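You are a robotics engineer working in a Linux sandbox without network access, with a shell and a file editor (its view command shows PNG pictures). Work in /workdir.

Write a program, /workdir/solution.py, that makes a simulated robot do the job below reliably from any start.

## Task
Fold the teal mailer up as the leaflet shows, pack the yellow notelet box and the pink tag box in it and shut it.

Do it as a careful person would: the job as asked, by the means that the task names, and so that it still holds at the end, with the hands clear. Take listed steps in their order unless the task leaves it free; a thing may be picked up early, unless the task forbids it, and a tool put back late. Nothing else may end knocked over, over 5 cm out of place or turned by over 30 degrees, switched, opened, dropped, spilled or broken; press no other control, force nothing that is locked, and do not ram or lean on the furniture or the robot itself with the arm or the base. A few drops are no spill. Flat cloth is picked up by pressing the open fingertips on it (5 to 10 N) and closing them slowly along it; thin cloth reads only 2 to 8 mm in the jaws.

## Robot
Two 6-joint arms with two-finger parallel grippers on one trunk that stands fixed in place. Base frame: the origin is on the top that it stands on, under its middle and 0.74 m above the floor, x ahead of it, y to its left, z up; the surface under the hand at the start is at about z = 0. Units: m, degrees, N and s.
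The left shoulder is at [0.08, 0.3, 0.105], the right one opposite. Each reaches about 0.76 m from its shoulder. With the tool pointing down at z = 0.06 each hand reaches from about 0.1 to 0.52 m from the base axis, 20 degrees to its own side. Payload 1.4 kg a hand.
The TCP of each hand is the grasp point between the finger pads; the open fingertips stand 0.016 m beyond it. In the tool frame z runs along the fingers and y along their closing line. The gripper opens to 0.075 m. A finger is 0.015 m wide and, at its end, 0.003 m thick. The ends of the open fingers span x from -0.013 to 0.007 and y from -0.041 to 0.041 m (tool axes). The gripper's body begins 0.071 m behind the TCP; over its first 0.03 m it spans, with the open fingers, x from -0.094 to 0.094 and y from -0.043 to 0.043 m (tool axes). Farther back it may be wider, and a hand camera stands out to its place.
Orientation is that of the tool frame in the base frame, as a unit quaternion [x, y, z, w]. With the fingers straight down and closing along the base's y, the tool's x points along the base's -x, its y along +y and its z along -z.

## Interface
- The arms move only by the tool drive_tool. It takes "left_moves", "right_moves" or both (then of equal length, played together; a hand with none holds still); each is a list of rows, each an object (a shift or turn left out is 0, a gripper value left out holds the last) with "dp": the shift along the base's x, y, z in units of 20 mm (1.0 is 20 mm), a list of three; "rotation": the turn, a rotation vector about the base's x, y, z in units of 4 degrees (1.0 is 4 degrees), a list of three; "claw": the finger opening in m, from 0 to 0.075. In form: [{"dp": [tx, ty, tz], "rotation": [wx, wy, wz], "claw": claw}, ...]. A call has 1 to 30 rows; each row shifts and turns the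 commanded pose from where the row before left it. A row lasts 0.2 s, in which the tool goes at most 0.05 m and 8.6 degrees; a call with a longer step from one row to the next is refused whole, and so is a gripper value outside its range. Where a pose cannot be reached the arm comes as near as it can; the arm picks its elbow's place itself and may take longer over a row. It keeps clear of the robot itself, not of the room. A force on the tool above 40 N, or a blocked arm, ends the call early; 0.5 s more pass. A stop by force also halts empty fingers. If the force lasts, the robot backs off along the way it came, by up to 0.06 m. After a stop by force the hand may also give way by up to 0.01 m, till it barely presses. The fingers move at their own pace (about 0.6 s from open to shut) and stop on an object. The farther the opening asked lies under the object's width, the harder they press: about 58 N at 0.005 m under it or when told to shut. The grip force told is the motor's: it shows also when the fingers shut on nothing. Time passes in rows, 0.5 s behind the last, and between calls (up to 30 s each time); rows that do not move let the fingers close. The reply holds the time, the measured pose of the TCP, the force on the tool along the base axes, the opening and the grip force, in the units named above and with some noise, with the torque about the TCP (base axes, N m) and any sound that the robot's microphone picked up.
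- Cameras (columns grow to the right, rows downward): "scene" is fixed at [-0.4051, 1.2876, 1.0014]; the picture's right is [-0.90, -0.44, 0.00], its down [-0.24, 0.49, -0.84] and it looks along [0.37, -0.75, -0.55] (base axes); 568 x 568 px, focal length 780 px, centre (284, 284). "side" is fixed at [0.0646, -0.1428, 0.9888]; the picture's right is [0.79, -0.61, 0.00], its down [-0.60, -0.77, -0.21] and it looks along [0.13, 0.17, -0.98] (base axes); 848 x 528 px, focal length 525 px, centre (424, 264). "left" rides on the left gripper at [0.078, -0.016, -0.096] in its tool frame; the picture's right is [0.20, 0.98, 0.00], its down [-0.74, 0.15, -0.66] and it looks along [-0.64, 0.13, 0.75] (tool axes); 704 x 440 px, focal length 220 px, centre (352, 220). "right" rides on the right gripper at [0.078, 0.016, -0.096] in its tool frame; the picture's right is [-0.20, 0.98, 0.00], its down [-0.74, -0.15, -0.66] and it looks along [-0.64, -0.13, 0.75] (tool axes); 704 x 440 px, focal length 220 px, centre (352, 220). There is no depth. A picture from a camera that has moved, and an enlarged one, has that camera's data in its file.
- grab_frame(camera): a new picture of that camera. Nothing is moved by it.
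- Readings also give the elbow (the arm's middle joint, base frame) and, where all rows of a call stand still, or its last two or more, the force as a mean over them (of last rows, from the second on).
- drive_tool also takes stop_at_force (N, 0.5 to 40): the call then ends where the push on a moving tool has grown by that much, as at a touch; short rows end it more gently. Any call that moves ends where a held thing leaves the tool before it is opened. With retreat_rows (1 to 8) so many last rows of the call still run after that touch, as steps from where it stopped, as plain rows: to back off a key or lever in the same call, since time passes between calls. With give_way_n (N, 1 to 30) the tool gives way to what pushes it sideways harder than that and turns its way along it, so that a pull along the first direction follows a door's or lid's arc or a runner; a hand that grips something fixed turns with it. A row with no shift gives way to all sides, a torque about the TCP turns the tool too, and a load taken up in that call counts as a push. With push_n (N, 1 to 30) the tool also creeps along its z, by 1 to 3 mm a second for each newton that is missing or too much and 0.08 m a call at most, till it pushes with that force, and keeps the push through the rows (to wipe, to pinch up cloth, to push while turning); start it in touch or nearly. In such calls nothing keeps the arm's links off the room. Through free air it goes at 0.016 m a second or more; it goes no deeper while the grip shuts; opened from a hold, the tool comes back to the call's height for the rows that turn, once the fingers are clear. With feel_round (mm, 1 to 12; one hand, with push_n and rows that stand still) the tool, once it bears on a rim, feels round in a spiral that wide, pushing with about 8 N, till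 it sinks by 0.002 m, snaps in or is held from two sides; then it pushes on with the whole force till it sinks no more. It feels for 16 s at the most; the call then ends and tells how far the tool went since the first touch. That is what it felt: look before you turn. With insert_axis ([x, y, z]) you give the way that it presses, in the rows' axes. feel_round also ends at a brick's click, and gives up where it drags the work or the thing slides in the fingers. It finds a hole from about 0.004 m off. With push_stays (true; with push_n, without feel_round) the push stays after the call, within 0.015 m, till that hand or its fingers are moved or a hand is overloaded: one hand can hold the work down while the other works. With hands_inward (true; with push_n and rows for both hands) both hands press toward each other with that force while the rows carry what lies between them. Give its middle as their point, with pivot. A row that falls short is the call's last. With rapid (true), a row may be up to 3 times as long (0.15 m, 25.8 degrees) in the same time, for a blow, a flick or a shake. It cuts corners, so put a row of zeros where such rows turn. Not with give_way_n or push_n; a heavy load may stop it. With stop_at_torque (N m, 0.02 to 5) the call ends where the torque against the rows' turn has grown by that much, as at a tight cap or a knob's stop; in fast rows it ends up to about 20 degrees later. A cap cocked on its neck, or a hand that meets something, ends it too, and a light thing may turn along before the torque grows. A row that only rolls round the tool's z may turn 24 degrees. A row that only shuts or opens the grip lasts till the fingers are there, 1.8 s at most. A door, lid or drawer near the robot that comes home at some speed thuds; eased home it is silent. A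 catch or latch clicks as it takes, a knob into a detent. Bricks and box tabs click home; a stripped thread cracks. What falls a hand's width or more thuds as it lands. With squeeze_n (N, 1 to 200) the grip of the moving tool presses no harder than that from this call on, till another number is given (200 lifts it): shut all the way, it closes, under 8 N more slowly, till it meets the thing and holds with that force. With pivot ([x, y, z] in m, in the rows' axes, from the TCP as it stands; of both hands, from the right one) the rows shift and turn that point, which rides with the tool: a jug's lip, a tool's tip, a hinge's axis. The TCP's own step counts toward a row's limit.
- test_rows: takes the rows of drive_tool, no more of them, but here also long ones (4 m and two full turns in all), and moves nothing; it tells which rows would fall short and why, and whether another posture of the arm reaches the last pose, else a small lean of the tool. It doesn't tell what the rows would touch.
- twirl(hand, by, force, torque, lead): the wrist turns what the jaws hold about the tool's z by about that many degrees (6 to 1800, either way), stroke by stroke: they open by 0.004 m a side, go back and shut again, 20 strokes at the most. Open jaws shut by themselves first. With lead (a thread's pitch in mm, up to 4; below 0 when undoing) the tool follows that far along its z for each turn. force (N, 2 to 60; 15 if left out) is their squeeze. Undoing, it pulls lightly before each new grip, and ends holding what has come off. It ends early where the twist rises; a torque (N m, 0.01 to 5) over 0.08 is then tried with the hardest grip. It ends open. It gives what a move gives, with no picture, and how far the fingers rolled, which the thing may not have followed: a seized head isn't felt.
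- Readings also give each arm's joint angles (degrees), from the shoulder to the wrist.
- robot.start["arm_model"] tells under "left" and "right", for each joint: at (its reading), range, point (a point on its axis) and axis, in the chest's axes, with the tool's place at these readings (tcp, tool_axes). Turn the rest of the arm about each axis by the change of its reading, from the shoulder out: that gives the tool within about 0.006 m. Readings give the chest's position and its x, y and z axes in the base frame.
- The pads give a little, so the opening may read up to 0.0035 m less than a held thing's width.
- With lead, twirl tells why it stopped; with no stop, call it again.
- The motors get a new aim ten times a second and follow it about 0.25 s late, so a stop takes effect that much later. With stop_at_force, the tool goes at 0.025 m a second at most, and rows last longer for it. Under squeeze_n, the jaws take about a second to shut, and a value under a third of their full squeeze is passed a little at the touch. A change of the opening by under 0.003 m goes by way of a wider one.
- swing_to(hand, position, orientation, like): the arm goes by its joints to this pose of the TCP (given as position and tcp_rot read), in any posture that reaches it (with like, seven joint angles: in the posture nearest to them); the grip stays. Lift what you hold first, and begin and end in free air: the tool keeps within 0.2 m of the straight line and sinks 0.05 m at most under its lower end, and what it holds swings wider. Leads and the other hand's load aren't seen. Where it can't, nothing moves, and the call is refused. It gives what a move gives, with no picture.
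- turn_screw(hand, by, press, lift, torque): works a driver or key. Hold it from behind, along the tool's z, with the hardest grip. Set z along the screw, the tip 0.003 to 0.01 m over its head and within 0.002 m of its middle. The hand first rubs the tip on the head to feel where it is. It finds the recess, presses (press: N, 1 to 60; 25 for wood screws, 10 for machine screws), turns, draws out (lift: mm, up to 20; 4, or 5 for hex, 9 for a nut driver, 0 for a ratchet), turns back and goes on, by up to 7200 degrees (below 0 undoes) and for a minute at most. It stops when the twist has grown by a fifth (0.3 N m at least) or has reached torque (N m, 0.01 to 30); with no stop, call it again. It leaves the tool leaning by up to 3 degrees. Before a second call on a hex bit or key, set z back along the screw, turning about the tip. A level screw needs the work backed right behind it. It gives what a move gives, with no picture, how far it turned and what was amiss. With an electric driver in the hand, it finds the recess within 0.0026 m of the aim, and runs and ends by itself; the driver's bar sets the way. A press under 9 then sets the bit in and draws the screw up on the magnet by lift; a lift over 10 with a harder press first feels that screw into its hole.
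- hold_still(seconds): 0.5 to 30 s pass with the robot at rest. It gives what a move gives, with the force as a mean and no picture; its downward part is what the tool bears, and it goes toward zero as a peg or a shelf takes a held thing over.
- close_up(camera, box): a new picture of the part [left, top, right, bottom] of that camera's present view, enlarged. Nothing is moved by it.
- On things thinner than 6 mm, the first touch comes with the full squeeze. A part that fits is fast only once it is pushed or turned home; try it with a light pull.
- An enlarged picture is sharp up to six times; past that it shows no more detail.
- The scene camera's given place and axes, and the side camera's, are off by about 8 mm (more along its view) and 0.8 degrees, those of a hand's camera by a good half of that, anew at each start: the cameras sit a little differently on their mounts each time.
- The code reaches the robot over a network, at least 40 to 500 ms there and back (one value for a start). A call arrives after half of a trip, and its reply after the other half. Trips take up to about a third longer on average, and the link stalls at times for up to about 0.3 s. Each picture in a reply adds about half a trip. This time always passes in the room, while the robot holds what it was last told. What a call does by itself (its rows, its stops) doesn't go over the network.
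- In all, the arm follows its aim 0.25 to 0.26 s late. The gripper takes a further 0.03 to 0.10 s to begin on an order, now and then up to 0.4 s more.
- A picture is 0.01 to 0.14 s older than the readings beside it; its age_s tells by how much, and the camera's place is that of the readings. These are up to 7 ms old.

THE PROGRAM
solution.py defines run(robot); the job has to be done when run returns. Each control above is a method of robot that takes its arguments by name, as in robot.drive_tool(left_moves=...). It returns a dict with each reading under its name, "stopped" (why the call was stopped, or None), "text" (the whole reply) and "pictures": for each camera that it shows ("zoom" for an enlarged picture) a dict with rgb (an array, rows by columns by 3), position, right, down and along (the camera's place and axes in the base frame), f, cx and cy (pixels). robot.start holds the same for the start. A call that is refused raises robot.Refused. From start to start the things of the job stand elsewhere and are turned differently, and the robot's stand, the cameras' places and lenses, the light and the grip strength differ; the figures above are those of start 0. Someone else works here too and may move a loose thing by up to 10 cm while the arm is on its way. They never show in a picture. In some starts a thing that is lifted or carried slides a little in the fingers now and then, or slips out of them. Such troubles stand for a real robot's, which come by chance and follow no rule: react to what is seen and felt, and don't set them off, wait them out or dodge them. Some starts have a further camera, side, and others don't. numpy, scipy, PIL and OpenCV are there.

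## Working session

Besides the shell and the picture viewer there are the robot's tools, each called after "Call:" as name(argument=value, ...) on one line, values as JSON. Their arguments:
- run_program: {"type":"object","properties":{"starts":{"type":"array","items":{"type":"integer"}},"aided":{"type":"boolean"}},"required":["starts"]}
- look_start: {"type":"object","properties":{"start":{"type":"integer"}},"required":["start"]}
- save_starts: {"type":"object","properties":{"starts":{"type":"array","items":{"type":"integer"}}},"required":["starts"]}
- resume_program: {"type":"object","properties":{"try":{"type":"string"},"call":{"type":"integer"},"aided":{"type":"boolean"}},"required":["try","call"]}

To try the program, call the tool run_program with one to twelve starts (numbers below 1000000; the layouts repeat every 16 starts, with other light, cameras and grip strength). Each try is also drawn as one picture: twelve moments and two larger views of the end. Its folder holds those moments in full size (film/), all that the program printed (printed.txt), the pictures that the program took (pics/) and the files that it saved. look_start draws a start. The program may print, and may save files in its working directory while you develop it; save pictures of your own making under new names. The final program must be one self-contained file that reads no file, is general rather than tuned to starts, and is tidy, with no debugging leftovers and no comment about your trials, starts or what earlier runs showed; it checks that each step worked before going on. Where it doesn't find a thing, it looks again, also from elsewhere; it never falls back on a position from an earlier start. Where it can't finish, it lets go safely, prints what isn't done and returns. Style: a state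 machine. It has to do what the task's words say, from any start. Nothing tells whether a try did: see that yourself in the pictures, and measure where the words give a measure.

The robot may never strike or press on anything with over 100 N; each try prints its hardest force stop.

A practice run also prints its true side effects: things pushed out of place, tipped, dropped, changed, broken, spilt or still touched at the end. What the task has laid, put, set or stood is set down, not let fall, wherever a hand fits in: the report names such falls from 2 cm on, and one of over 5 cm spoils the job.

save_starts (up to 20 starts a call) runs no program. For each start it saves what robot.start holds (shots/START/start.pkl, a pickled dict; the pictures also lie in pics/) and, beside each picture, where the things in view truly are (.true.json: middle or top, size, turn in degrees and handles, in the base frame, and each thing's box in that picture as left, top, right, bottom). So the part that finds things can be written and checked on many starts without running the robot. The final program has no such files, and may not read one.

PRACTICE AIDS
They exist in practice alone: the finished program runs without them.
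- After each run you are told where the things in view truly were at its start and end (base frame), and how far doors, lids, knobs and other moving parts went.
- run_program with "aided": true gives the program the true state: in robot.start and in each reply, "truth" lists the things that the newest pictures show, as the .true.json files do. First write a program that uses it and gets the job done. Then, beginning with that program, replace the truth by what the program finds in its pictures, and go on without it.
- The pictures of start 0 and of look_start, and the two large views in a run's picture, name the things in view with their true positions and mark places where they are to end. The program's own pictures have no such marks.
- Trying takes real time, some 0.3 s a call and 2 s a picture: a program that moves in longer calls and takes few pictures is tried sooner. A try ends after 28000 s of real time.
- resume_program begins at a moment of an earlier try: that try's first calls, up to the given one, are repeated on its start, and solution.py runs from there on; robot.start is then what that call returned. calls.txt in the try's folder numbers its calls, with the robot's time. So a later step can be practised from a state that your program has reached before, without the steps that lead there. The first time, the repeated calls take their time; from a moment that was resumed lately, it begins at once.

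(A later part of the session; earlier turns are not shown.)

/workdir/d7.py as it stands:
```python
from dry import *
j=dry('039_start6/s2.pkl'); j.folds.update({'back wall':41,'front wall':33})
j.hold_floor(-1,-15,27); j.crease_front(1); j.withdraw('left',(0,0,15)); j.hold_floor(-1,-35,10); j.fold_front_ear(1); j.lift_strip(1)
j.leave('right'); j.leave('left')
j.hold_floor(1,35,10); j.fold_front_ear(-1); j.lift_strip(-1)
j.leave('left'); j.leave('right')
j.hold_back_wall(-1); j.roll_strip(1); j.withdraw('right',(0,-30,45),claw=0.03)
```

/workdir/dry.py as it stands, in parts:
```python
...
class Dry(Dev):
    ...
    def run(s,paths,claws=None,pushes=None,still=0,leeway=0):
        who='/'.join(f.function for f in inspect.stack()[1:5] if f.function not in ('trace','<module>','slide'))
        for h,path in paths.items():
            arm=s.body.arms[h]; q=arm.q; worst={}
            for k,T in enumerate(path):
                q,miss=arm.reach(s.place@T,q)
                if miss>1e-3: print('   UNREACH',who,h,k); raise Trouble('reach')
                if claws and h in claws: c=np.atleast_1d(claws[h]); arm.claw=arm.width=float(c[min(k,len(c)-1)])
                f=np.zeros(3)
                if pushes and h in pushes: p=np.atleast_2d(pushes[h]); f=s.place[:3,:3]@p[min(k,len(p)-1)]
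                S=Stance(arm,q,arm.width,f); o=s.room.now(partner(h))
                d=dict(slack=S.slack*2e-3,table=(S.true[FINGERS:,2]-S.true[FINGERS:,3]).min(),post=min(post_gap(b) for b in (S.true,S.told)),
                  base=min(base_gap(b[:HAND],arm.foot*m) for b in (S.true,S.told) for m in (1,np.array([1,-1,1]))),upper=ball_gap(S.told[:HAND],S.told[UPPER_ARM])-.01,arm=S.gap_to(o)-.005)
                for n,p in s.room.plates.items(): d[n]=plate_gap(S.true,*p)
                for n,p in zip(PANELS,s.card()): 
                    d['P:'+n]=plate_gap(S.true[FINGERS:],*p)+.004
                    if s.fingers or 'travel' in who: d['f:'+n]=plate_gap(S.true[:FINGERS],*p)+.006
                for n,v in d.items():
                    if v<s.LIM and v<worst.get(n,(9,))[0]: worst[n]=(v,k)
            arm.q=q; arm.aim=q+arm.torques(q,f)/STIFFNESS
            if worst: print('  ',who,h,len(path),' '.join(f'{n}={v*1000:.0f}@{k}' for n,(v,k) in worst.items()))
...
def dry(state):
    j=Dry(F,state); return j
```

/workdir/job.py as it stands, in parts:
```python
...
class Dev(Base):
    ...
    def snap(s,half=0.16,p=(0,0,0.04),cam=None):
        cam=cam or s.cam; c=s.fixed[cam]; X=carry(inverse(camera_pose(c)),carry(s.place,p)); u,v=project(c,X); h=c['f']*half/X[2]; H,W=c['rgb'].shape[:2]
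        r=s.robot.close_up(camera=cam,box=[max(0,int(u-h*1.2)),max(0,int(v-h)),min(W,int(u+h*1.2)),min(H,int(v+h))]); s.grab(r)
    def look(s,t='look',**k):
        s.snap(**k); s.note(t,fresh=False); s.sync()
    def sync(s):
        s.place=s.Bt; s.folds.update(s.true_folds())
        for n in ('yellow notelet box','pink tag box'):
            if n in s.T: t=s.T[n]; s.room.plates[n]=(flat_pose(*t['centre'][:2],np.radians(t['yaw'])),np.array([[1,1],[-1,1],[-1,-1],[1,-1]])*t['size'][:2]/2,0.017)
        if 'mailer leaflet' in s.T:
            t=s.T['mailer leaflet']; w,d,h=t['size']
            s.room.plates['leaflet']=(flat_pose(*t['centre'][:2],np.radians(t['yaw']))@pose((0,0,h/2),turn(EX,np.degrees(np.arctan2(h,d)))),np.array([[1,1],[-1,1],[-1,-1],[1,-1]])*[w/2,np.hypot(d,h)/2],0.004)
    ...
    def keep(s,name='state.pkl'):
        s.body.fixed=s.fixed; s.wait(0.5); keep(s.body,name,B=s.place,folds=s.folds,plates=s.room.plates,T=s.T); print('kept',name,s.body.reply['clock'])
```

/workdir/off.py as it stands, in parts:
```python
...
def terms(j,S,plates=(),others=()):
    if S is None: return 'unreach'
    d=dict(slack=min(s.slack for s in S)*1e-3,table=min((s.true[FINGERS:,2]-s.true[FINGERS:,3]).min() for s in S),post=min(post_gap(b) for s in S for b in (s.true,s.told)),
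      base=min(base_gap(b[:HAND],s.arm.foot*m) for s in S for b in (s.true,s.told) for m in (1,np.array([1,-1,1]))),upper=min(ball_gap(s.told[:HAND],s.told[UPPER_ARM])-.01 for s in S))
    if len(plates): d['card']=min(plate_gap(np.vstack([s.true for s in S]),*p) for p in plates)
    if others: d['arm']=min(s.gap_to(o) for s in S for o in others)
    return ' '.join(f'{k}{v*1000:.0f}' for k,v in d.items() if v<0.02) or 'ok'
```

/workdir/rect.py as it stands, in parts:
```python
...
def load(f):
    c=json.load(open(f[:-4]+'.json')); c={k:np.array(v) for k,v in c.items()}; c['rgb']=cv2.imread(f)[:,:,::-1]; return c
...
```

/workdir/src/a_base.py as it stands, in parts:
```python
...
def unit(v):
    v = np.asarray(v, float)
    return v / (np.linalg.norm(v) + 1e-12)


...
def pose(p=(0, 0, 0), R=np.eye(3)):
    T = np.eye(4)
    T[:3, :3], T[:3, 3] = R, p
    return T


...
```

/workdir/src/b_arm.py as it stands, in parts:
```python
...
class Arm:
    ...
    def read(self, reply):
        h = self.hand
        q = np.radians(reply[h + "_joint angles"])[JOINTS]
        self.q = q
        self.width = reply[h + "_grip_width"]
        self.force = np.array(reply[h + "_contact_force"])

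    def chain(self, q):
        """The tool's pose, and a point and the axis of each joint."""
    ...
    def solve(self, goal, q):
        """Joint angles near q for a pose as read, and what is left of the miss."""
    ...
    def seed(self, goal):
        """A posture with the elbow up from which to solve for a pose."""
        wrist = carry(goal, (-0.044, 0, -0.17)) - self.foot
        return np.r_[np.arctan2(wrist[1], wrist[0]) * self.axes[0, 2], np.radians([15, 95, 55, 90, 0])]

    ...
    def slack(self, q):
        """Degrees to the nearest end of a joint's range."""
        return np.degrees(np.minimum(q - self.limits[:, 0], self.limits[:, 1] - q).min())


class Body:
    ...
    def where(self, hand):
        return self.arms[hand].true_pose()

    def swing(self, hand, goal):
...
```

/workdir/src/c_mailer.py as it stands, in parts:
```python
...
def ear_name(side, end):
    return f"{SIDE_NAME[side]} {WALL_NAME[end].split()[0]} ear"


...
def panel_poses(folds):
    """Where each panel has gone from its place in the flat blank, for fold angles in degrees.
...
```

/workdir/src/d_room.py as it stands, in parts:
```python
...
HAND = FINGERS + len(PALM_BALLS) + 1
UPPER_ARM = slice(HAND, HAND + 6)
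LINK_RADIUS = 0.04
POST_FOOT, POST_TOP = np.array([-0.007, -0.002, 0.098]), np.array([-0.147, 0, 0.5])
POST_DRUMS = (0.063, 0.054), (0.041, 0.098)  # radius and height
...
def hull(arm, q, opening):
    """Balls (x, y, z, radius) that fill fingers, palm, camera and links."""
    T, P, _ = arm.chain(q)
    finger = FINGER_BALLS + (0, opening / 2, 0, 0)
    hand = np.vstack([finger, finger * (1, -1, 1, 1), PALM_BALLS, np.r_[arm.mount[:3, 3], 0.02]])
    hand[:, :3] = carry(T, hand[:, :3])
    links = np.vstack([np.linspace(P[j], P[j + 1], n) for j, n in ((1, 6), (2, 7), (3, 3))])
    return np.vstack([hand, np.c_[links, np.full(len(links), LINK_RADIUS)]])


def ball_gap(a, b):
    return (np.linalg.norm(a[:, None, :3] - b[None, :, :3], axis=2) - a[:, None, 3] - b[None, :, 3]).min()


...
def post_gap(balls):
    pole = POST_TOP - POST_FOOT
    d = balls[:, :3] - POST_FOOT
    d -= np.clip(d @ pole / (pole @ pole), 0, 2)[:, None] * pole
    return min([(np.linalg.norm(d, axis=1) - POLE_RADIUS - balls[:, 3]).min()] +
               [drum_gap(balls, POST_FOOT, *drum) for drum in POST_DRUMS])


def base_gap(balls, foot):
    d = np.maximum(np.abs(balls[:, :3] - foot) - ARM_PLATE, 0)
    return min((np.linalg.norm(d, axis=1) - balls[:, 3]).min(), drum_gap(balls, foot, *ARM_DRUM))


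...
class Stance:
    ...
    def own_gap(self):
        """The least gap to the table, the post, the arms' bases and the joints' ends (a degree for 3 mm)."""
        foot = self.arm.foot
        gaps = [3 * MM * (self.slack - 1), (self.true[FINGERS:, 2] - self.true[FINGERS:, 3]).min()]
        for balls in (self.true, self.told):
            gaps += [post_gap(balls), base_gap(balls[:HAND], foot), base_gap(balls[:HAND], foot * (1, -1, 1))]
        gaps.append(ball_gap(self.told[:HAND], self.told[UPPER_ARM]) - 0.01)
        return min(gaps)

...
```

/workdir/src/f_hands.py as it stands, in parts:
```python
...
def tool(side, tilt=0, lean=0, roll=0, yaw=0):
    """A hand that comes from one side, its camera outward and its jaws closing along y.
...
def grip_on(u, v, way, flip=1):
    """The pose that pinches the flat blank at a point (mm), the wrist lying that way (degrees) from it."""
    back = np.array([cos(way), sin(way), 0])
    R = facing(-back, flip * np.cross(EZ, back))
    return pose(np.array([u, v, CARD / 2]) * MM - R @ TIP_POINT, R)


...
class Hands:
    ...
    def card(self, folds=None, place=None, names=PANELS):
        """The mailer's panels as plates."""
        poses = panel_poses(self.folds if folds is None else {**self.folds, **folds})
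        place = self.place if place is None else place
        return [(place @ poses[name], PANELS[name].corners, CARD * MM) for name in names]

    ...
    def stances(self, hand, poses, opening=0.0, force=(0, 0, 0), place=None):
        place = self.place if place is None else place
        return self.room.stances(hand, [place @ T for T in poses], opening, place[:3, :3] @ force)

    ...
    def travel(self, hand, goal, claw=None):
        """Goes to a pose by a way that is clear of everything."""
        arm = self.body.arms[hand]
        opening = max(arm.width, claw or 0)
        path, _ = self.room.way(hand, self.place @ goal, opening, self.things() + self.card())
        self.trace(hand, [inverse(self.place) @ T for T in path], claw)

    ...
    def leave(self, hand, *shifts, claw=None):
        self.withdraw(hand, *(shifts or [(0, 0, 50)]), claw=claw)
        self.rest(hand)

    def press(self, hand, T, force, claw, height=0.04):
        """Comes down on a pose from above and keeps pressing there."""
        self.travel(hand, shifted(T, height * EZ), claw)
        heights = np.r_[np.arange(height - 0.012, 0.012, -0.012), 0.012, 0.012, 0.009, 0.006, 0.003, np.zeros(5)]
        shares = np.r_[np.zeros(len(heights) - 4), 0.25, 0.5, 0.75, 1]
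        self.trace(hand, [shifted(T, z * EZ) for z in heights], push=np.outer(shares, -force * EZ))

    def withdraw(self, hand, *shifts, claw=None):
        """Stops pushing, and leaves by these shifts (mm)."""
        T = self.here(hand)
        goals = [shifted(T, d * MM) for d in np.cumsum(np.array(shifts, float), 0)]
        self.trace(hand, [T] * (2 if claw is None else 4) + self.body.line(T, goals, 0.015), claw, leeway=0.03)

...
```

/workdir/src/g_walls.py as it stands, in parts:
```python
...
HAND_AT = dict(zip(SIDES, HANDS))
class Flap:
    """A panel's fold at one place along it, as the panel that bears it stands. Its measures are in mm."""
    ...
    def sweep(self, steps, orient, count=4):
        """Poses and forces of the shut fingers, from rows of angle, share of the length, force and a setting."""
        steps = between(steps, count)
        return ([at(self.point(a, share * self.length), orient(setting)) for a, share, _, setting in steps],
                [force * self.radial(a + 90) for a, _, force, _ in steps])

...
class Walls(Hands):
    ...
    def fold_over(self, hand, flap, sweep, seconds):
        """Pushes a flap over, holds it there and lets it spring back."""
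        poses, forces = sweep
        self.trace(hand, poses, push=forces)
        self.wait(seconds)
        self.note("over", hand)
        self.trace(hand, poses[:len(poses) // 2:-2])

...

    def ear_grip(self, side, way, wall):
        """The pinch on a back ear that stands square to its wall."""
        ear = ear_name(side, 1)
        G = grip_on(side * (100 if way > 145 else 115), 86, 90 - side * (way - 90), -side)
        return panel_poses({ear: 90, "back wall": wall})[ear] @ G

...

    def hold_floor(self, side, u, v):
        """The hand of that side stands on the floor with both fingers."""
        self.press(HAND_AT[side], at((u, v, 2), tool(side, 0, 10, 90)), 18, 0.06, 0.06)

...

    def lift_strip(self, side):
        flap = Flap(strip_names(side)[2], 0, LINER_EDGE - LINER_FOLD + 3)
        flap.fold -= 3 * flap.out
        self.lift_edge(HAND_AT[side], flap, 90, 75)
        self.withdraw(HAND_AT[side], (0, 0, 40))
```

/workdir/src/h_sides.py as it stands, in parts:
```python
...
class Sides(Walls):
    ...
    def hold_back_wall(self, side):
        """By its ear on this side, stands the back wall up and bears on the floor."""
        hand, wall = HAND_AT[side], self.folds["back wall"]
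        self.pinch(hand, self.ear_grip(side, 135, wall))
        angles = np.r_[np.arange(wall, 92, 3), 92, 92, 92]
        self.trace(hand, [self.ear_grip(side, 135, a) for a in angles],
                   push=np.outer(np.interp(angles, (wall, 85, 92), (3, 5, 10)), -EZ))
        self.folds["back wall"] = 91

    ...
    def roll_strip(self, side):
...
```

View /workdir/v/a.png

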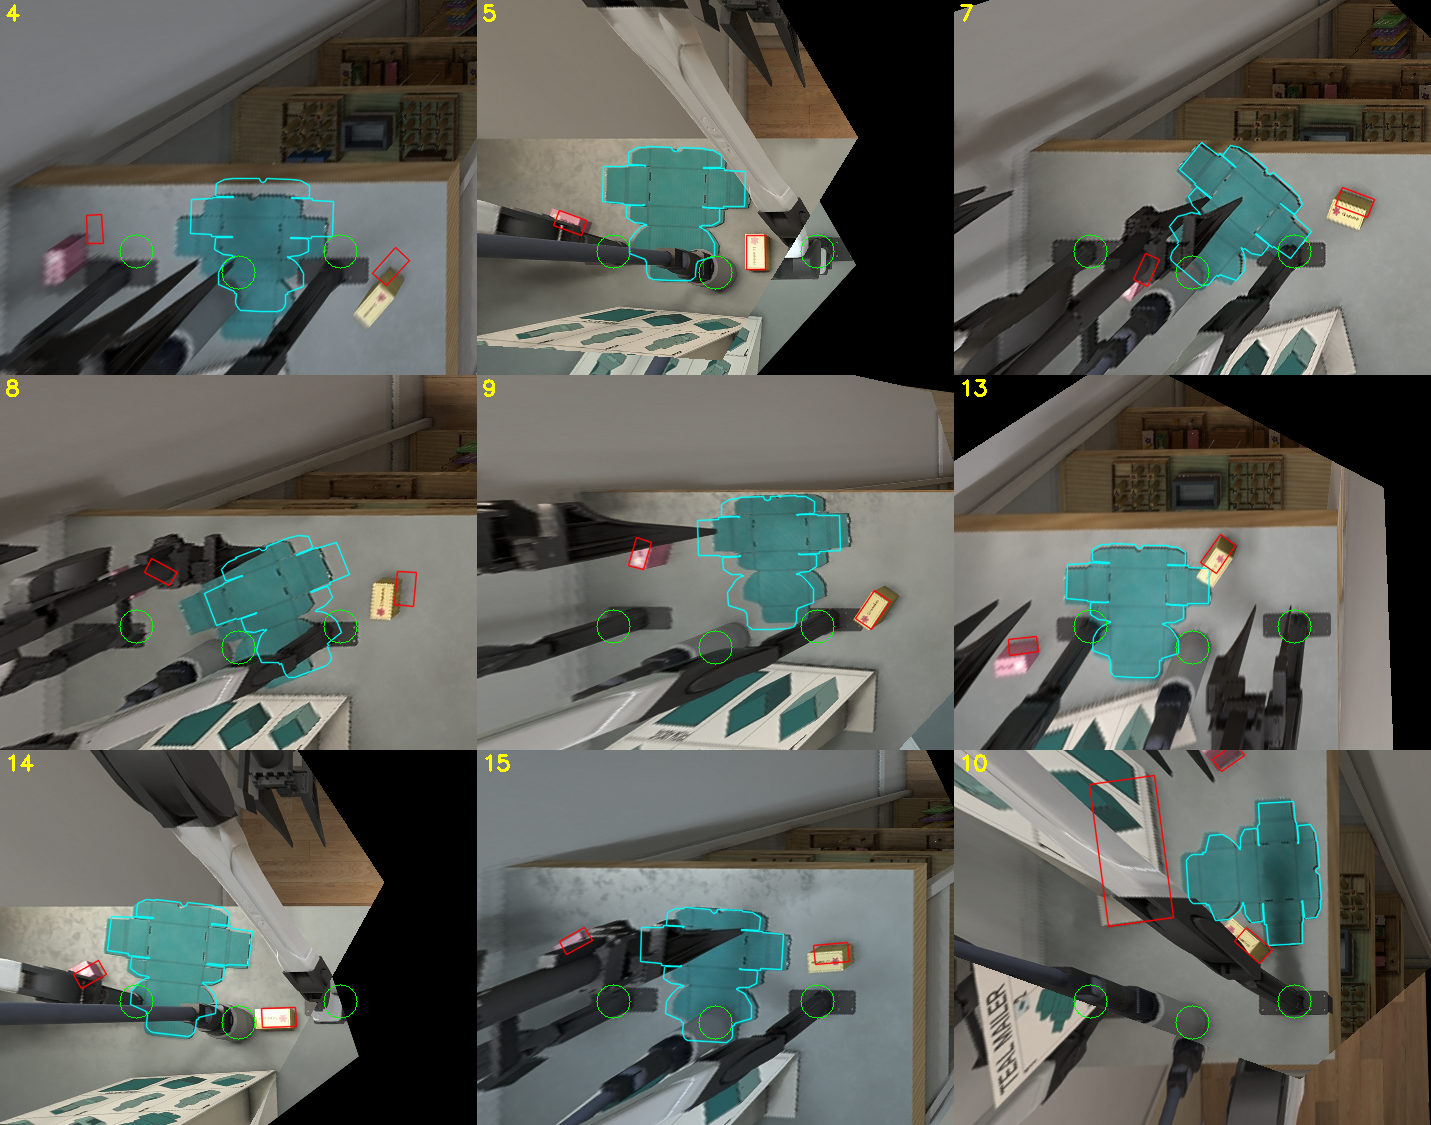

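```bash
cd /workdir && cat > solution.py <<'E'
import sys; sys.path.insert(0,'/workdir')
from job import *
def run(robot):
  j=Dev(robot,'039_start6/s2.pkl'); j.sync(); rng=np.random.default_rng(0)
  j.hold_floor(-1,-15,27)
  arm=j.body.arms['right']; D=[]
  home=pose((0.25,-0.2,0.13),j.place[:3,:3]@tool(1,25,0,45)); j.body.swing('right',home); C=arm.command
  o=j.room.now('left'); n=0
  while n<330:
    mode=n%3
    p=rng.uniform(*[((0,-130,10),(120,-60,70)),((60,-150,10),(220,0,70)),((40,-100,10),(150,80,110))][mode])
    T=j.place@at(p,tool(1,rng.uniform(0,50),rng.uniform(-10,45),rng.uniform(-110,110)))
    q,miss=arm.solve(T,arm.seed(T)); q[5]=(q[5]+np.pi)%(2*np.pi)-np.pi
    if miss>1e-3 or arm.slack(q)<3: continue
    b=hull(arm,q,arm.width); g=[post_gap(b),min(base_gap(b[:HAND],arm.foot),ball_gap(b[:HAND],b[UPPER_ARM])),ball_gap(b,o.told)]
    if not(-0.02<g[mode]<0.035) or sorted(g)[1]<0.035: continue
    d=gap(C,T)
    try: r=robot.test_rows(right_moves=[{'dp':(d[:3]/0.02).tolist(),'rotation':(np.degrees(d[3:])/4).tolist()}])
    except Exception as e: print(e); continue
    if n<2: print(r['text'][:400])
    D.append((mode,q,T,g,r['text'])); n+=1
  pickle.dump(dict(D=D,left=j.body.arms['left'].__dict__,right=arm.__dict__),open('guard.pkl','wb'))
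E
```

```text
(no output)
```

Call:
resume_program(try="039_start6", call=87, aided=true)

```text
start 6: the program ran to its end; ended at 304 s after 333 calls; force stops 0; side effects: order box is still touched; picture: runs/041_start6/film.png
truly, at the start (base frame, m): teal mailer middle [0.148, 0.029, 0.002], turned -102.0 degrees; yellow notelet box middle [0.258, 0.342, 0.009], turned -118.0 degrees; teal mailer inside top [0.152, 0.028, 0.003], turned -102.0 degrees; pink tag box middle [0.237, -0.314, 0.009], turned 84.0 degrees; teal mailer left lid wing middle [0.335, 0.09, 0.002], turned to 0.0 degrees (shut 90.0, open 0.0); teal mailer right lid wing middle [0.295, -0.102, 0.002], turned to 0.0 degrees (shut 90.0, open 0.0); teal mailer left back ear middle [0.253, 0.119, 0.002], turned to 0.0 degrees (shut 90.0, open 0.0); teal mailer left inner wall middle [0.185, 0.206, 0.002], turned to 0.0 degrees (shut 90.0, open 0.0); teal mailer left wall top middle [0.179, 0.175, 0.002], turned to 0.0 degrees (shut 90.0, open 0.0); teal mailer left outer wall middle [0.172, 0.144, 0.002], turned to -0.0 degrees (shut 90.0, open 0.0); teal mailer tuck flap middle [0.393, -0.022, 0.002], turned to -0.0 degrees (shut 90.0, open 0.0); teal mailer right back ear middle [0.208, -0.096, 0.002], turned to 0.0 degrees (shut 90.0, open 0.0); mailer leaflet middle [0.556, 0.011, 0.133], turned -80.0 degrees; teal mailer lid middle [0.314, -0.006, 0.002], turned to -0.0 degrees (shut 90.0, open 0.0); teal mailer right inner wall middle [0.111, -0.149, 0.002], turned to 0.0 degrees (shut 90.0, open 0.0); teal mailer back wall middle [0.232, 0.011, 0.002], turned to -0.0 degrees (shut 90.0, open 0.0)
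truly, at the end (base frame, m): teal mailer middle [0.246, 0.001, 0.002], turned -90.0 degrees; yellow notelet box middle [0.258, 0.342, 0.009], turned -118.0 degrees; teal mailer inside top [0.25, 0.001, 0.003], turned -90.0 degrees; pink tag box middle [0.237, -0.314, 0.009], turned 84.0 degrees; teal mailer back wall middle [0.325, 0.001, 0.021], turned to 40.6 degrees (shut 90.0, open 0.0); teal mailer left back ear middle [0.308, 0.085, 0.038], turned to 90.6 degrees (shut 90.0, open 0.0); teal mailer right back ear middle [0.307, -0.081, 0.038], turned to 96.4 degrees (shut 90.0, open 0.0); teal mailer front wall middle [0.164, 0.001, 0.015], turned to 28.0 degrees (shut 90.0, open 0.0); teal mailer left outer wall middle [0.247, 0.118, 0.002], turned to 0.5 degrees (shut 90.0, open 0.0); teal mailer right inner wall middle [0.246, -0.181, 0.002], turned to -0.0 degrees (shut 90.0, open 0.0); teal mailer right outer wall middle [0.246, -0.117, 0.002], turned to 0.4 degrees (shut 90.0, open 0.0); teal mailer lid middle [0.389, 0.001, 0.074], turned to -0.9 degrees (shut 90.0, open 0.0); teal mailer right wall top middle [0.246, -0.149, 0.002], turned to -0.0 degrees (shut 90.0, open 0.0); teal mailer left wall top middle [0.247, 0.151, 0.002], turned to -0.0 degrees (shut 90.0, open 0.0); teal mailer left front ear middle [0.166, 0.111, 0.015], turned to 1.0 degrees (shut 90.0, open 0.0); teal mailer right front ear middle [0.165, -0.109, 0.015], turned to -0.1 degrees (shut 90.0, open 0.0)
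truly, parts that move: teal mailer left lid wing turns from 90 (shut) to 0 (open) degrees: 0 at the start, 0 to 0.1 on the way, 0.1 at the end; teal mailer right lid wing turns from 90 (shut) to 0 (open) degrees: 0 at the start, -1.5 to 0 on the way, -1.5 at the end; teal mailer left back ear turns from 90 (shut) to 0 (open) degrees: 0 at the start, 0 to 90.6 on the way, 90.6 at the end; teal mailer left inner wall turns from 90 (shut) to 0 (open) degrees: 0 at the start, 0 to 0 on the way, -0 at the end; teal mailer left wall top turns from 90 (shut) to 0 (open) degrees: 0 at the start, 0 to 0 on the way, -0 at the end; teal mailer left outer wall turns from 90 (shut) to 0 (open) degrees: -0 at the start, -0 to 0.6 on the way, 0.5 at the end; teal mailer tuck flap turns from 90 (shut) to 0 (open) degrees: -0 at the start, -0 to -0 on the way, -0 at the end; teal mailer right back ear turns from 90 (shut) to 0 (open) degrees: 0 at the start, 0 to 96.5 on the way, 96.4 at the end
every row is in reach
every row is in reach
```

```bash
cd /workdir && cat > d8.py <<'E'
from job import *
import re,collections
S=pickle.load(open('runs/041_start6/guard.pkl','rb')); D=S['D']
A={}
for h in HANDS: A[h]=Arm.__new__(Arm); A[h].__dict__.update(S[h])
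print(collections.Counter(re.sub(r'[\d.]+','#',t)[:110] for *_,t in D))
arm=A['right']; o=hull(A['left'],A['left'].aim,A['left'].width)
for mode in range(3):
    R=[]
    for m,q,T,g,t in D:
        if m!=mode: continue
        b=hull(arm,q,arm.width); hit='meet' in t
        if mode==0: k=int(np.argmin([post_gap(x[None]) for x in b])); gg=post_gap(b)
        if mode==1: k=int(np.argmin([min(base_gap(x[None],arm.foot),ball_gap(x[None],b[UPPER_ARM])) for x in b[:HAND]])); gg=min(base_gap(b[:HAND],arm.foot),ball_gap(b[:HAND],b[UPPER_ARM])); k=(k,'u' if ball_gap(b[:HAND],b[UPPER_ARM])<base_gap(b[:HAND],arm.foot) else 'b')
        if mode==2: d=np.linalg.norm(b[:,None,:3]-o[None,:,:3],axis=2)-b[:,None,3]-o[None,:,3]; k=tuple(map(int,divmod(d.argmin(),len(o)))); gg=d.min()
        R.append((round(gg*1000),hit,k))
    R.sort(key=lambda r:r[0])
    print(mode,'hits',[(g,k) for g,h,k in R if h][-14:]); print('  free',[(g,k) for g,h,k in R if not h][:14])
E
python d8.py
```

```text
Counter({'every row is in reach': 227, "right hand would fall short: row # (row #: the arm would meet the robot's body; short by # m and # degrees; no": 56, 'right hand would fall short: row # (row #: the arm would meet the other arm; short by # m and # degrees; no cl': 33, "right hand would fall short: row # (row #: the arm would meet the robot's body; short by # m and # degrees; an": 13, 'right hand would fall short: row # (row #: the arm would meet the other arm; short by # m and # degrees; anoth': 1})
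0 hits [(-13, 20), (-13, 21), (-13, 20), (-13, 19), (-11, 52), (-11, 19), (-10, 52), (-9, 9), (-9, 20), (-9, 20), (-8, 52), (3, 52), (5, 52), (6, 20)]
  free [(-12, 36), (-12, 22), (-10, 52), (-10, 20), (-7, 36), (-7, 52), (-4, 20), (-2, 22), (-2, 36), (-2, 36), (-1, 52), (0, 52), (1, 22), (2, 36)]
1 hits [(5, (29, 'u')), (6, (36, 'b')), (6, (36, 'u')), (6, (11, 'b')), (8, (36, 'b')), (9, (36, 'u')), (10, (36, 'b')), (10, (36, 'b')), (10, (36, 'u')), (12, (36, 'u')), (13, (36, 'u')), (14, (36, 'u')), (15, (36, 'u')), (28, (36, 'u'))]
  free [(-3, (25, 'b')), (3, (0, 'b')), (4, (33, 'b')), (4, (36, 'b')), (7, (36, 'b')), (9, (36, 'b')), (9, (3, 'b')), (10, (36, 'u')), (11, (36, 'u')), (12, (14, 'b')), (12, (31, 'u')), (13, (4, 'b')), (14, (36, 'u')), (14, (3, 'b'))]
2 hits [(-1, (20, 52)), (0, (19, 51)), (2, (52, 49)), (4, (15, 52)), (6, (20, 52)), (6, (9, 35)), (6, (25, 49)), (9, (52, 51)), (11, (5, 52)), (12, (8, 52)), (12, (4, 52)), (14, (29, 51)), (20, (9, 52)), (27, (52, 49))]
  free [(-2, (20, 52)), (2, (12, 52)), (4, (4, 52)), (5, (12, 52)), (6, (22, 52)), (6, (2, 52)), (7, (19, 52)), (7, (19, 36)), (8, (19, 52)), (9, (1, 52)), (11, (9, 52)), (11, (9, 52)), (12, (20, 49)), (12, (20, 52))]
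```

```bash
cd /workdir && cat > d8.py <<'E'
from job import *
from scipy.optimize import differential_evolution
S=pickle.load(open('runs/041_start6/guard.pkl','rb')); D=S['D']
A={}
for h in HANDS: A[h]=Arm.__new__(Arm); A[h].__dict__.update(S[h])
def parts(arm,q):
    b=hull(arm,q,arm.width); T,P,Ax=arm.chain(q); L=P[3]-P[4]; L=unit(L-Ax[4]*(L@Ax[4])); return b[:51],P[4],Ax[4],L
o=parts(A['left'],A['left'].aim); R=[(parts(A['right'],q),'meet' in t,m) for m,q,T,g,t in D if m!=1]
def mk(p,x):
    b=np.vstack([p[0],np.r_[p[1]+x[0]*p[2]+x[1]*p[3],x[2]],np.r_[p[1]+x[3]*p[2]+x[4]*p[3],x[5]]]); b[44:51,3]=x[6]; return b
def gs(x):
    O=mk(o,x); return np.array([ball_gap(mk(p,x),O) if m==2 else post_gap(mk(p,x))+.008 for p,h,m in R])*1000
H=np.array([h for _,h,_ in R]); M=np.array([m for *_,m in R])
def cost(x): g=gs(x); return np.log1p(np.exp(np.where(H,g-3,3-g)/2)).sum()
r=differential_evolution(cost,[(-.04,.04),(-.02,.03),(.02,.05),(-.06,.06),(-.02,.08),(.02,.05),(.03,.05)],maxiter=25,popsize=8,seed=1,polish=False); print(r.x*1000,r.fun)
g=gs(r.x)
for m in (0,2): print(np.sort(g[H&(M==m)])[-8:],np.sort(g[~H&(M==m)])[:8])
print((A['right'].points[3]-A['right'].points[4])@A['right'].axes[4],(A['right'].points[5]-A['right'].points[4])@A['right'].axes[4])
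E
time python d8.py
```

```text
[ 36.8   9.   30.6 -30.1 -16.   22.5  46.6] 29.12953376872698
[-4.9 -3.  -1.6 -1.4 -1.3 -1.2 -0.8 -0.4] [-3.8 -3.6 -1.9  1.1  1.3  1.5  3.5  3.6]
[1.3 1.6 1.7 2.1 3.7 4.2 5.9 6.7] [3.  3.4 3.7 3.8 4.1 4.3 5.6 6.1]
0.03945629234274971 0.03946992296193466
real	0m22.874s
user	0m22.870s
sys	0m0.073s
```

```bash
cd /workdir && python - <<'E'
s=open('src/d_room.py').read()
s=s.replace('''    T, P, _ = arm.chain(q)
    finger''','''    T, P, A = arm.chain(q)
    finger''').replace("np.r_[arm.mount[:3, 3], 0.02]","np.r_[arm.mount[:3, 3], 0.026]")
s=s.replace('''    links = np.vstack([np.linspace(P[j], P[j + 1], n) for j, n in ((1, 6), (2, 7), (3, 3))])
    return np.vstack([hand, np.c_[links, np.full(len(links), LINK_RADIUS)]])''','''    links = np.vstack([np.linspace(P[1], P[2], 6), np.linspace(P[2], P[3], 7), (P[3] + P[4]) / 2])
    wrist = P[4] + WRIST_BALLS[:, :2] @ [A[4], unit(P[3] - P[4] - 0.04 * A[4])]
    return np.vstack([hand, np.c_[links, np.full(len(links), LINK_RADIUS)], np.c_[wrist, WRIST_BALLS[:, 2]]])''')
s=s.replace("LINK_RADIUS = 0.04\n","LINK_RADIUS = 0.046\nWRIST_BALLS = np.array([(37, 9, 33), (0, -2, 32), (-30, -16, 25)]) * MM\n")
s=s.replace("ball_gap(self.told[:HAND], self.told[UPPER_ARM]) - 0.01)","ball_gap(self.told[:HAND], self.told[UPPER_ARM]) - 0.003)")
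open('src/d_room.py','w').write(s)
E
sed -i 's/S.told\[UPPER_ARM\])-.01,arm=S.gap_to(o)-.005/S.told[UPPER_ARM])-.003,arm=S.gap_to(o)-.003/' dry.py; sed -i 's/s.told\[UPPER_ARM\])-.01 /s.told[UPPER_ARM])-.003 /' off.py
sed -i 's/^j=dry.*/j=dry("039_start6\/s2.pkl"); j.folds.update({"back wall":41,"front wall":28}); j.LIM=.015/' d7.py; python d7.py
```

```text
   travel/crease_front right 18 f:front wall=14@16 post=3@17 base=7@17
   fold_over/crease_front right 28 post=-2@3 base=-5@3 arm=8@27
   fold_over/crease_front right 7 arm=8@0
   travel/fold_front_ear right 20 upper=14@9
   fold_over/fold_front_ear right 28 arm=-15@27
   fold_over/fold_front_ear right 7 arm=-15@0
   fold_over/fold_front_ear left 28 arm=3@26
   fold_over/fold_front_ear left 7 arm=1@0
   travel/pinch/hold_back_wall left 9 slack=12@8
   travel/roll_strip right 6 upper=11@5
   roll_strip right 4 upper=10@1
   roll_strip right 4 upper=15@0
   roll_strip right 4 arm=-6@3
   roll_strip right 5 arm=-4@0
   withdraw right 8 arm=-8@5
```

```bash
cd /workdir && cat >> off.py <<'E'
def climb(f,x0,lo,hi,n=250,w=0.0,seed=0):
    "maximise f (m) with a small pull toward x0"
    rng=np.random.default_rng(seed); x0,lo,hi=(np.array(a,float) for a in (x0,lo,hi)); sc=lambda x:f(x)-w*np.abs((x-x0)/(hi-lo+1e-9)).mean()
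    x=x0.copy(); b=sc(x)
    for k in range(n):
        y=np.clip(x+rng.normal(size=len(x))*(hi-lo)*0.25*(1-k/n+.1)*(rng.random(len(x))<0.45),lo,hi).round(); s=sc(y)
        if s>b: x,b=y,s
    return x,round(f(x)*1000)
Wn=lambda *n:[k for k in PANELS if any(w in k for w in n)]
E
cat > d8.py <<'E'
from dry import *
j=dry("039_start6/s2.pkl"); j.place=WORK_PLACE; j.room.plates={}
j.folds.update({"back wall":41,"front wall":28,'left back ear':95,'right back ear':95})
back=j.card(names=Wn('lid','tuck','back')); side=1
def H(x): return j.stances('left',[at((x[0],x[1],2),tool(-1,x[2],0,0))],0.045,-18*EZ)
def C(x):
    flap=Flap("front wall",58,58)
    P=flap.sweep([(25,1.3,0,0),(14,1.2,0,0),(18,.9,1,0),(50,.85,2,.2),(100,.78,3,.7),(141,.78,4,1)],lambda s:tool(1,x[0]+s*(x[1]-x[0]),x[2]+s*(x[3]-x[2]),x[4]+s*(x[5]-x[4])),1)[0]
    return j.stances('right',P)
def E(x):
    flap=Flap(ear_name(1,-1),-86,52,{'front wall':88})
    P=flap.sweep([(-60,.85,0,0),(-55,.85,0,0),(15,.7,1,.3),(75,.7,1,.6),(162,.7,2,1)],lambda s:tool(1,x[0]+s*(x[1]-x[0]),x[2]+s*(x[3]-x[2]),x[4]),1)[0]
    return j.stances('right',P)
for h in [(-10,27,35),(-10,24,25),(0,24,35),(-20,24,25),(-25,24,15)]:
    S=H(h); print(h,terms(j,S,back))
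    x,g=climb(lambda x:min(.025,j.room.gap(C(x),back,S)),(15,30,22,15,0,-10),(0,15,20,8,-45,-45),(35,45,28,20,20,20),120,.01); print('  C',x,g,terms(j,C(x),back,S))
    x,g=climb(lambda x:min(.025,j.room.gap(E(x),back,S)),(15,20,20,0,90),(5,10,10,-5,60),(30,40,25,10,100),100,.01); print('  E',x,g,terms(j,E(x),back,S))
E
time python d8.py
```

```text
(-10, 27, 35) card2
  C [ 14.  31.  20.  15.  20. -23.] 25 ok
  E [15. 22. 20.  0. 90.] 25 ok
(-10, 24, 25) card4
  C [ 14.  30.  20.  15.  20. -28.] 25 ok
  E [15. 32. 20.  1. 90.] 25 ok
(0, 24, 35) card5
  C [ 14.  30.  20.  15.  20. -20.] 25 ok
  E [15. 27. 20.  3. 90.] 25 ok
(-20, 24, 25) card4
  C [ 14.  30.  20.  15.  20. -20.] 25 ok
  E [16. 26. 20. -0. 91.] 25 ok
(-25, 24, 15) card4
  C [ 15.  45.  22.  15.  19. -45.] 22 slack14
  E [14. 40. 20.  0. 93.] 25 ok
real	0m8.962s
user	0m9.101s
sys	0m0.039s
```

```bash
cd /workdir && cat > d8.py <<'E'
from dry import *
j=dry("039_start6/s2.pkl"); j.place=WORK_PLACE; j.room.plates={}
j.folds.update({"back wall":91,"front wall":88,**{ear_name(s,e):90 for s in SIDES for e in ENDS}})
back=j.card(names=Wn('lid','tuck','back wall','front wall'))
for side in (1,-1):
 for way,ear in [(135,90),(135,80),(135,70),(125,90),(125,80),(145,90),(145,80)]:
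  e=ear_name(-side,1); g=lambda w:panel_poses({e:ear,'back wall':w})[e]@grip_on(-side*115,86,90+side*(way-90),side)
  H=j.stances(HAND_AT[-side],[g(92)],0,-10*EZ); print(side,way,ear,terms(j,H,back),'/',terms(j,j.stances(HAND_AT[-side],[g(42)],0.05)),end=' | ')
  for v,lean in [(0,38),(-10,32),(-20,25),(10,45)]:
    print(terms(j,j.stances(HAND_AT[side],[at((side*85,v,20),tool(side,0,lean,90))],0.01),back,H),end=' ; ')
  print()
E
time python d8.py
```

```text
1 135 90 card17 / ok | card17 arm0 ; card15 arm1 ; card11 arm6 ; card15 arm3 ; 
1 135 80 card15 / ok | card17 ; card15 ; card11 ; card15 ; 
1 135 70 base4 card12 / ok | card17 ; card15 ; card11 ; card15 ; 
1 125 90 card-3 / slack10 | card17 arm14 ; card15 arm9 ; card11 arm6 ; card15 ; 
1 125 80 card-5 / slack14 | card17 ; card15 ; card11 ; card15 ; 
1 145 90 table-1 card14 / ok | card17 arm6 ; card15 arm12 ; card11 ; card15 arm0 ; 
1 145 80 table-1 card14 / ok | card17 ; card15 ; card11 ; card15 ; 
-1 135 90 card17 / ok | card17 arm-2 ; card15 arm0 ; card11 arm6 ; card15 arm-2 ; 
-1 135 80 card15 / ok | card17 ; card15 ; card11 ; card15 ; 
-1 135 70 base7 card12 / ok | card17 ; card15 ; card11 ; card15 ; 
-1 125 90 card-3 / slack16 | card17 arm7 ; card15 arm3 ; card11 arm-1 ; card15 arm15 ; 
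-1 125 80 card-5 / slack19 | card17 ; card15 ; card11 arm18 ; card15 ; 
-1 145 90 table-2 card14 / ok | card17 arm13 ; card15 ; card11 ; card15 arm5 ; 
-1 145 80 slack19 table-2 card14 / ok | card17 ; card15 ; card11 ; card15 ; 
real	0m0.515s
user	0m0.634s
sys	0m0.038s
```

```bash
cd /workdir && python - <<'E'
s=open('src/g_walls.py').read()
s=s.replace('''    def ear_grip(self, side, way, wall):
        """The pinch on a back ear that stands square to its wall."""
        ear = ear_name(side, 1)
        G = grip_on(side * (100 if way > 145 else 115), 86, 90 - side * (way - 90), -side)
        return panel_poses({ear: 90, "back wall": wall})[ear] @ G''','''    def ear_grip(self, side, way, wall, ear=90):
        """The pinch on a back ear, at these angles of the wall and the ear."""
        name = ear_name(side, 1)
        G = grip_on(side * (100 if way > 145 else 115), 86, 90 - side * (way - 90), -side)
        return panel_poses({name: ear, "back wall": wall})[name] @ G''')
a=s.index('    def hold_floor'); b=s.index('    def lift_strip')
s=s[:a]+'''    def hold_floor(self, side):
        """The hand of that side stands on the floor with both fingers."""
        self.press(HAND_AT[side], at((side * 10, 25, 2), tool(side, 25)), 18, 0.04, 0.05)

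    def crease_front(self, side):
        """Folds the front wall so far over that it stays upright."""
        hand, flap = HAND_AT[side], Flap("front wall", side * 58, 58)
        sweep = flap.sweep([(22, 1.35, 0, 0), (12, 1.2, 0, 0), (18, 0.9, 1, 0), (50, 0.85, 2, 0.2), (75, 0.8, 3, 0.45),
                            (100, 0.78, 3, 0.7), (122, 0.78, 4, 0.9), (141, 0.78, 4, 1)],
                           lambda s: tool(side, 14 + 17 * s, 22 - 7 * s, 5 - 30 * s))
        self.travel(hand, sweep[0][0], 0.0)
        self.fold_over(hand, flap, sweep, 20)
        self.folds["front wall"] = 88
        self.withdraw(hand, (0, -12, 35))

    def fold_front_ear(self, side):
        hand, flap = HAND_AT[side], Flap(ear_name(side, -1), -86, 52, self.folds)
        sweep = flap.sweep([(-60, 0.85, 0, 0), (-25, 0.7, 0, 0), (15, 0.7, 1, 0.2), (45, 0.7, 1, 0.4), (75, 0.7, 1, 0.6),
                            (105, 0.7, 1, 0.8), (135, 0.7, 2, 1), (162, 0.7, 2, 1)],
                           lambda s: tool(side, 15 + 15 * s, 20 - 20 * s, 90))
        self.travel(hand, sweep[0][0], 0.0)
        self.fold_over(hand, flap, sweep, 3)
        self.folds[flap.name] = 90
        self.withdraw(hand, (side * 12, 0, 0), (side * 10, 0, 45))

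'''+s[b:]
open('src/g_walls.py','w').write(s)
s=open('src/h_sides.py').read()
s=s.replace("[self.ear_grip(side, 135, a) for a in angles]","[self.ear_grip(side, 135, a, np.interp(a, (wall, 92), (90, 78))) for a in angles]")
open('src/h_sides.py','w').write(s)
E
cat > d7.py <<'E'
from dry import *
j=dry("039_start6/s2.pkl"); j.folds.update({"back wall":41,"front wall":28}); j.LIM=.012
j.hold_floor(-1); j.crease_front(1); j.fold_front_ear(1); j.lift_strip(1)
j.leave('right'); j.leave('left')
j.hold_floor(1); j.fold_front_ear(-1); j.lift_strip(-1)
j.leave('left'); j.leave('right')
j.hold_back_wall(-1); j.roll_strip(1); j.withdraw('right',(0,-30,45),claw=0.03)
E
python d7.py
cat > solution.py <<'E'
import sys; sys.path.insert(0,'/workdir')
from job import *
def run(robot):
  j=Dev(robot,'039_start6/s2.pkl'); j.folds.update({"back wall":41,"front wall":28}); j.sync()
  j.hold_floor(-1); j.crease_front(1); j.look('creased'); j.fold_front_ear(1); j.look('ear'); j.lift_strip(1); j.look('strip')
  j.leave('right'); j.leave('left'); j.look(); j.keep('s3.pkl')
  j.hold_floor(1); j.fold_front_ear(-1); j.look('ear'); j.lift_strip(-1); j.look('strip')
  j.leave('left'); j.leave('right'); j.look(); j.keep('s4.pkl')
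  j.hold_back_wall(-1); j.look('held'); j.keep('s5.pkl'); j.roll_strip(1); j.snap(0.12); j.withdraw('right',(0,-30,45),claw=0.03); j.look('rolled',half=.12)
E
```

```text
   travel/crease_front right 15 post=10@14
   fold_over/crease_front right 28 post=8@3
   travel/pinch/hold_back_wall left 9 slack=12@8
   travel/roll_strip right 6 upper=11@5
   roll_strip right 4 upper=10@1
```

Call:
resume_program(try="039_start6", call=87, aided=true)

```text
start 6: the program ran to its end; ended at 416 s after 71 calls; force stops 0; side effects: order box left back ear is still touched; picture: runs/042_start6/film.png
truly, at the start (base frame, m): teal mailer middle [0.148, 0.029, 0.002], turned -102.0 degrees; yellow notelet box middle [0.258, 0.342, 0.009], turned -118.0 degrees; teal mailer inside top [0.152, 0.028, 0.003], turned -102.0 degrees; pink tag box middle [0.237, -0.314, 0.009], turned 84.0 degrees; teal mailer left lid wing middle [0.335, 0.09, 0.002], turned to 0.0 degrees (shut 90.0, open 0.0); teal mailer right lid wing middle [0.295, -0.102, 0.002], turned to 0.0 degrees (shut 90.0, open 0.0); teal mailer left back ear middle [0.253, 0.119, 0.002], turned to 0.0 degrees (shut 90.0, open 0.0); teal mailer left inner wall middle [0.185, 0.206, 0.002], turned to 0.0 degrees (shut 90.0, open 0.0); teal mailer left wall top middle [0.179, 0.175, 0.002], turned to 0.0 degrees (shut 90.0, open 0.0); teal mailer left outer wall middle [0.172, 0.144, 0.002], turned to -0.0 degrees (shut 90.0, open 0.0); teal mailer tuck flap middle [0.393, -0.022, 0.002], turned to -0.0 degrees (shut 90.0, open 0.0); teal mailer right back ear middle [0.208, -0.096, 0.002], turned to 0.0 degrees (shut 90.0, open 0.0); mailer leaflet middle [0.556, 0.011, 0.133], turned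 -80.0 degrees; teal mailer lid middle [0.314, -0.006, 0.002], turned to -0.0 degrees (shut 90.0, open 0.0); teal mailer right inner wall middle [0.111, -0.149, 0.002], turned to 0.0 degrees (shut 90.0, open 0.0); teal mailer back wall middle [0.232, 0.011, 0.002], turned to -0.0 degrees (shut 90.0, open 0.0)
truly, at the end (base frame, m): teal mailer middle [0.25, -0.004, 0.002], turned -89.0 degrees; yellow notelet box middle [0.258, 0.342, 0.009], turned -118.0 degrees; teal mailer inside top [0.254, -0.004, 0.004], turned -89.0 degrees; pink tag box middle [0.237, -0.314, 0.009], turned 84.0 degrees; teal mailer left back ear middle [0.279, 0.087, 0.028], turned to 76.4 degrees (shut 90.0, open 0.0); teal mailer left outer wall middle [0.247, 0.113, 0.002], turned to 0.4 degrees (shut 90.0, open 0.0); teal mailer right front ear middle [0.194, -0.115, 0.03], turned to -1.8 degrees (shut 90.0, open 0.0); teal mailer left wall top middle [0.246, 0.146, 0.002], turned to 9.6 degrees (shut 90.0, open 0.0); teal mailer left front ear middle [0.191, 0.104, 0.029], turned to 2.1 degrees (shut 90.0, open 0.0); teal mailer left inner wall middle [0.246, 0.172, 0.019], turned to 25.5 degrees (shut 90.0, open 0.0); teal mailer left lid wing middle [0.3, 0.096, 0.115], turned to 0.1 degrees (shut 90.0, open 0.0); teal mailer right back ear middle [0.282, -0.086, 0.029], turned to 95.3 degrees (shut 90.0, open 0.0); teal mailer right outer wall middle [0.253, -0.122, 0.003], turned to 0.3 degrees (shut 90.0, open 0.0); teal mailer front wall middle [0.192, -0.005, 0.031], turned to 87.9 degrees (shut 90.0, open 0.0); teal mailer right lid wing middle [0.305, -0.1, 0.117], turned to -1.2 degrees (shut 90.0, open 0.0); teal mailer back wall middle [0.305, -0.003, 0.031], turned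 to 92.4 degrees (shut 90.0, open 0.0)
truly, parts that move: teal mailer left lid wing turns from 90 (shut) to 0 (open) degrees: 0 at the start, 0 to 0.1 on the way, 0.1 at the end; teal mailer right lid wing turns from 90 (shut) to 0 (open) degrees: 0 at the start, -1.5 to 0 on the way, -1.2 at the end; teal mailer left back ear turns from 90 (shut) to 0 (open) degrees: 0 at the start, 0 to 90.7 on the way, 76.4 at the end; teal mailer left inner wall turns from 90 (shut) to 0 (open) degrees: 0 at the start, 0 to 55.6 on the way, 25.5 at the end; teal mailer left wall top turns from 90 (shut) to 0 (open) degrees: 0 at the start, 0 to 23.9 on the way, 9.6 at the end; teal mailer left outer wall turns from 90 (shut) to 0 (open) degrees: -0 at the start, -0 to 2.6 on the way, 0.4 at the end; teal mailer tuck flap turns from 90 (shut) to 0 (open) degrees: -0 at the start, -0 to -0 on the way, -0 at the end; teal mailer right back ear turns from 90 (shut) to 0 (open) degrees: 0 at the start, 0 to 96.5 on the way, 95.3 at the end
272s over | lbe91 rbe96 lfe-31 bw41 fw148 rfe-31 B 0,1,0 [ 62 -24  27] [ 4 -6 11]
276s creased | lbe91 rbe96 lfe-15 bw41 fw88 rfe-15 B 0,1,0
290s over | bw40 fw122 B -2,1,0 [ 49 -56  32] [0 1 2]
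294s ear | lbe91 rbe96 lfe-15 bw40 fw88 B -2,1,0
301s seat 57.2 -0.8 |  B 0,0,0 [177   2   3] [ 9 -1  3]
308s lifted True | riw14 rwtt53 B 0,0,-0 [140   0  50] [ 3 -2  0]
312s strip | lbe91 rbe96 riw4 lfe-15 rwtt24 bw40 fw88 B 0,0,0
322s look | lbe91 rbe96 riw4 lfe-15 rwtt24 B 0,0,-0
kept s3.pkl 323.8
343s over | bw39 fw121 B 2,1,-1 [-50 -59  31] [0 2 2]
348s ear | lbe91 rbe96 rwtt24 bw39 fw88 B 2,1,-1
355s seat 60.0 -0.9 |  B 0,0,0 [-180   -2    3] [-9 -2  3]
361s lifted False | liw56 lwtt24 low3 B 0,0,0 [-133    1   54] [-3  0 -1]
365s strip | liw26 lwtt10 lbe91 rbe96 rwtt24 bw39 fw88 B 0,0,0
375s look | liw26 lwtt10 lbe91 rbe96 riw4 rwtt24 B 1,-1,-0
kept s4.pkl 376.4
384s grip 0.002 |  B 2,0,-0 [-88  59  40] [ 0 -1  1]
388s held | liw26 lwtt10 lbe77 rbe96 riw3 bw92 fw88 B 3,2,2 tilt1
kept s5.pkl 389.9
393s roll 0 |  B 0,0,-0 tilt1 [224  -3   1] [1 0 1]
395s roll 4 | riw4 rwtt27 B 0,0,-0 [198   0   1] [2 3 0]
396s roll 8 | riw9 rwtt41 row3 B 0,0,-0 tilt1 [184  -1  37] [ 1 -1 -2]
398s roll 12 | rwtt24 B 0,0,-0 tilt1 [151  -1  83] [0 0 2]
400s roll 16 |  B 0,0,-0 tilt1 [108   2 101] [0 1 2]
401s roll 20 |  B 0,0,-0 tilt1 [81  5 79] [1 0 2]
403s roll 24 | lbe76 B 0,0,-0 [72  7 50] [0 0 1]
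405s roll 28 |  B 0,0,-0 [72  7 37] [1 1 1]
406s roll 32 |  B 0,0,-0 [76  1 26] [ 3 -1  0]
408s roll 36 |  B 0,0,-0 [81 -1 23] [ 3  0 -1]
410s roll 40 |  B 0,0,-0 [85 -2 22] [ 2  1 -1]
412s shut 0.0016 | rbe95 B 0,0,-0 [81 -1 20] [-4  0  0]
415s rolled | liw26 lwtt10 lbe76 rbe95 bw92 fw88 B 0,0,-0
```

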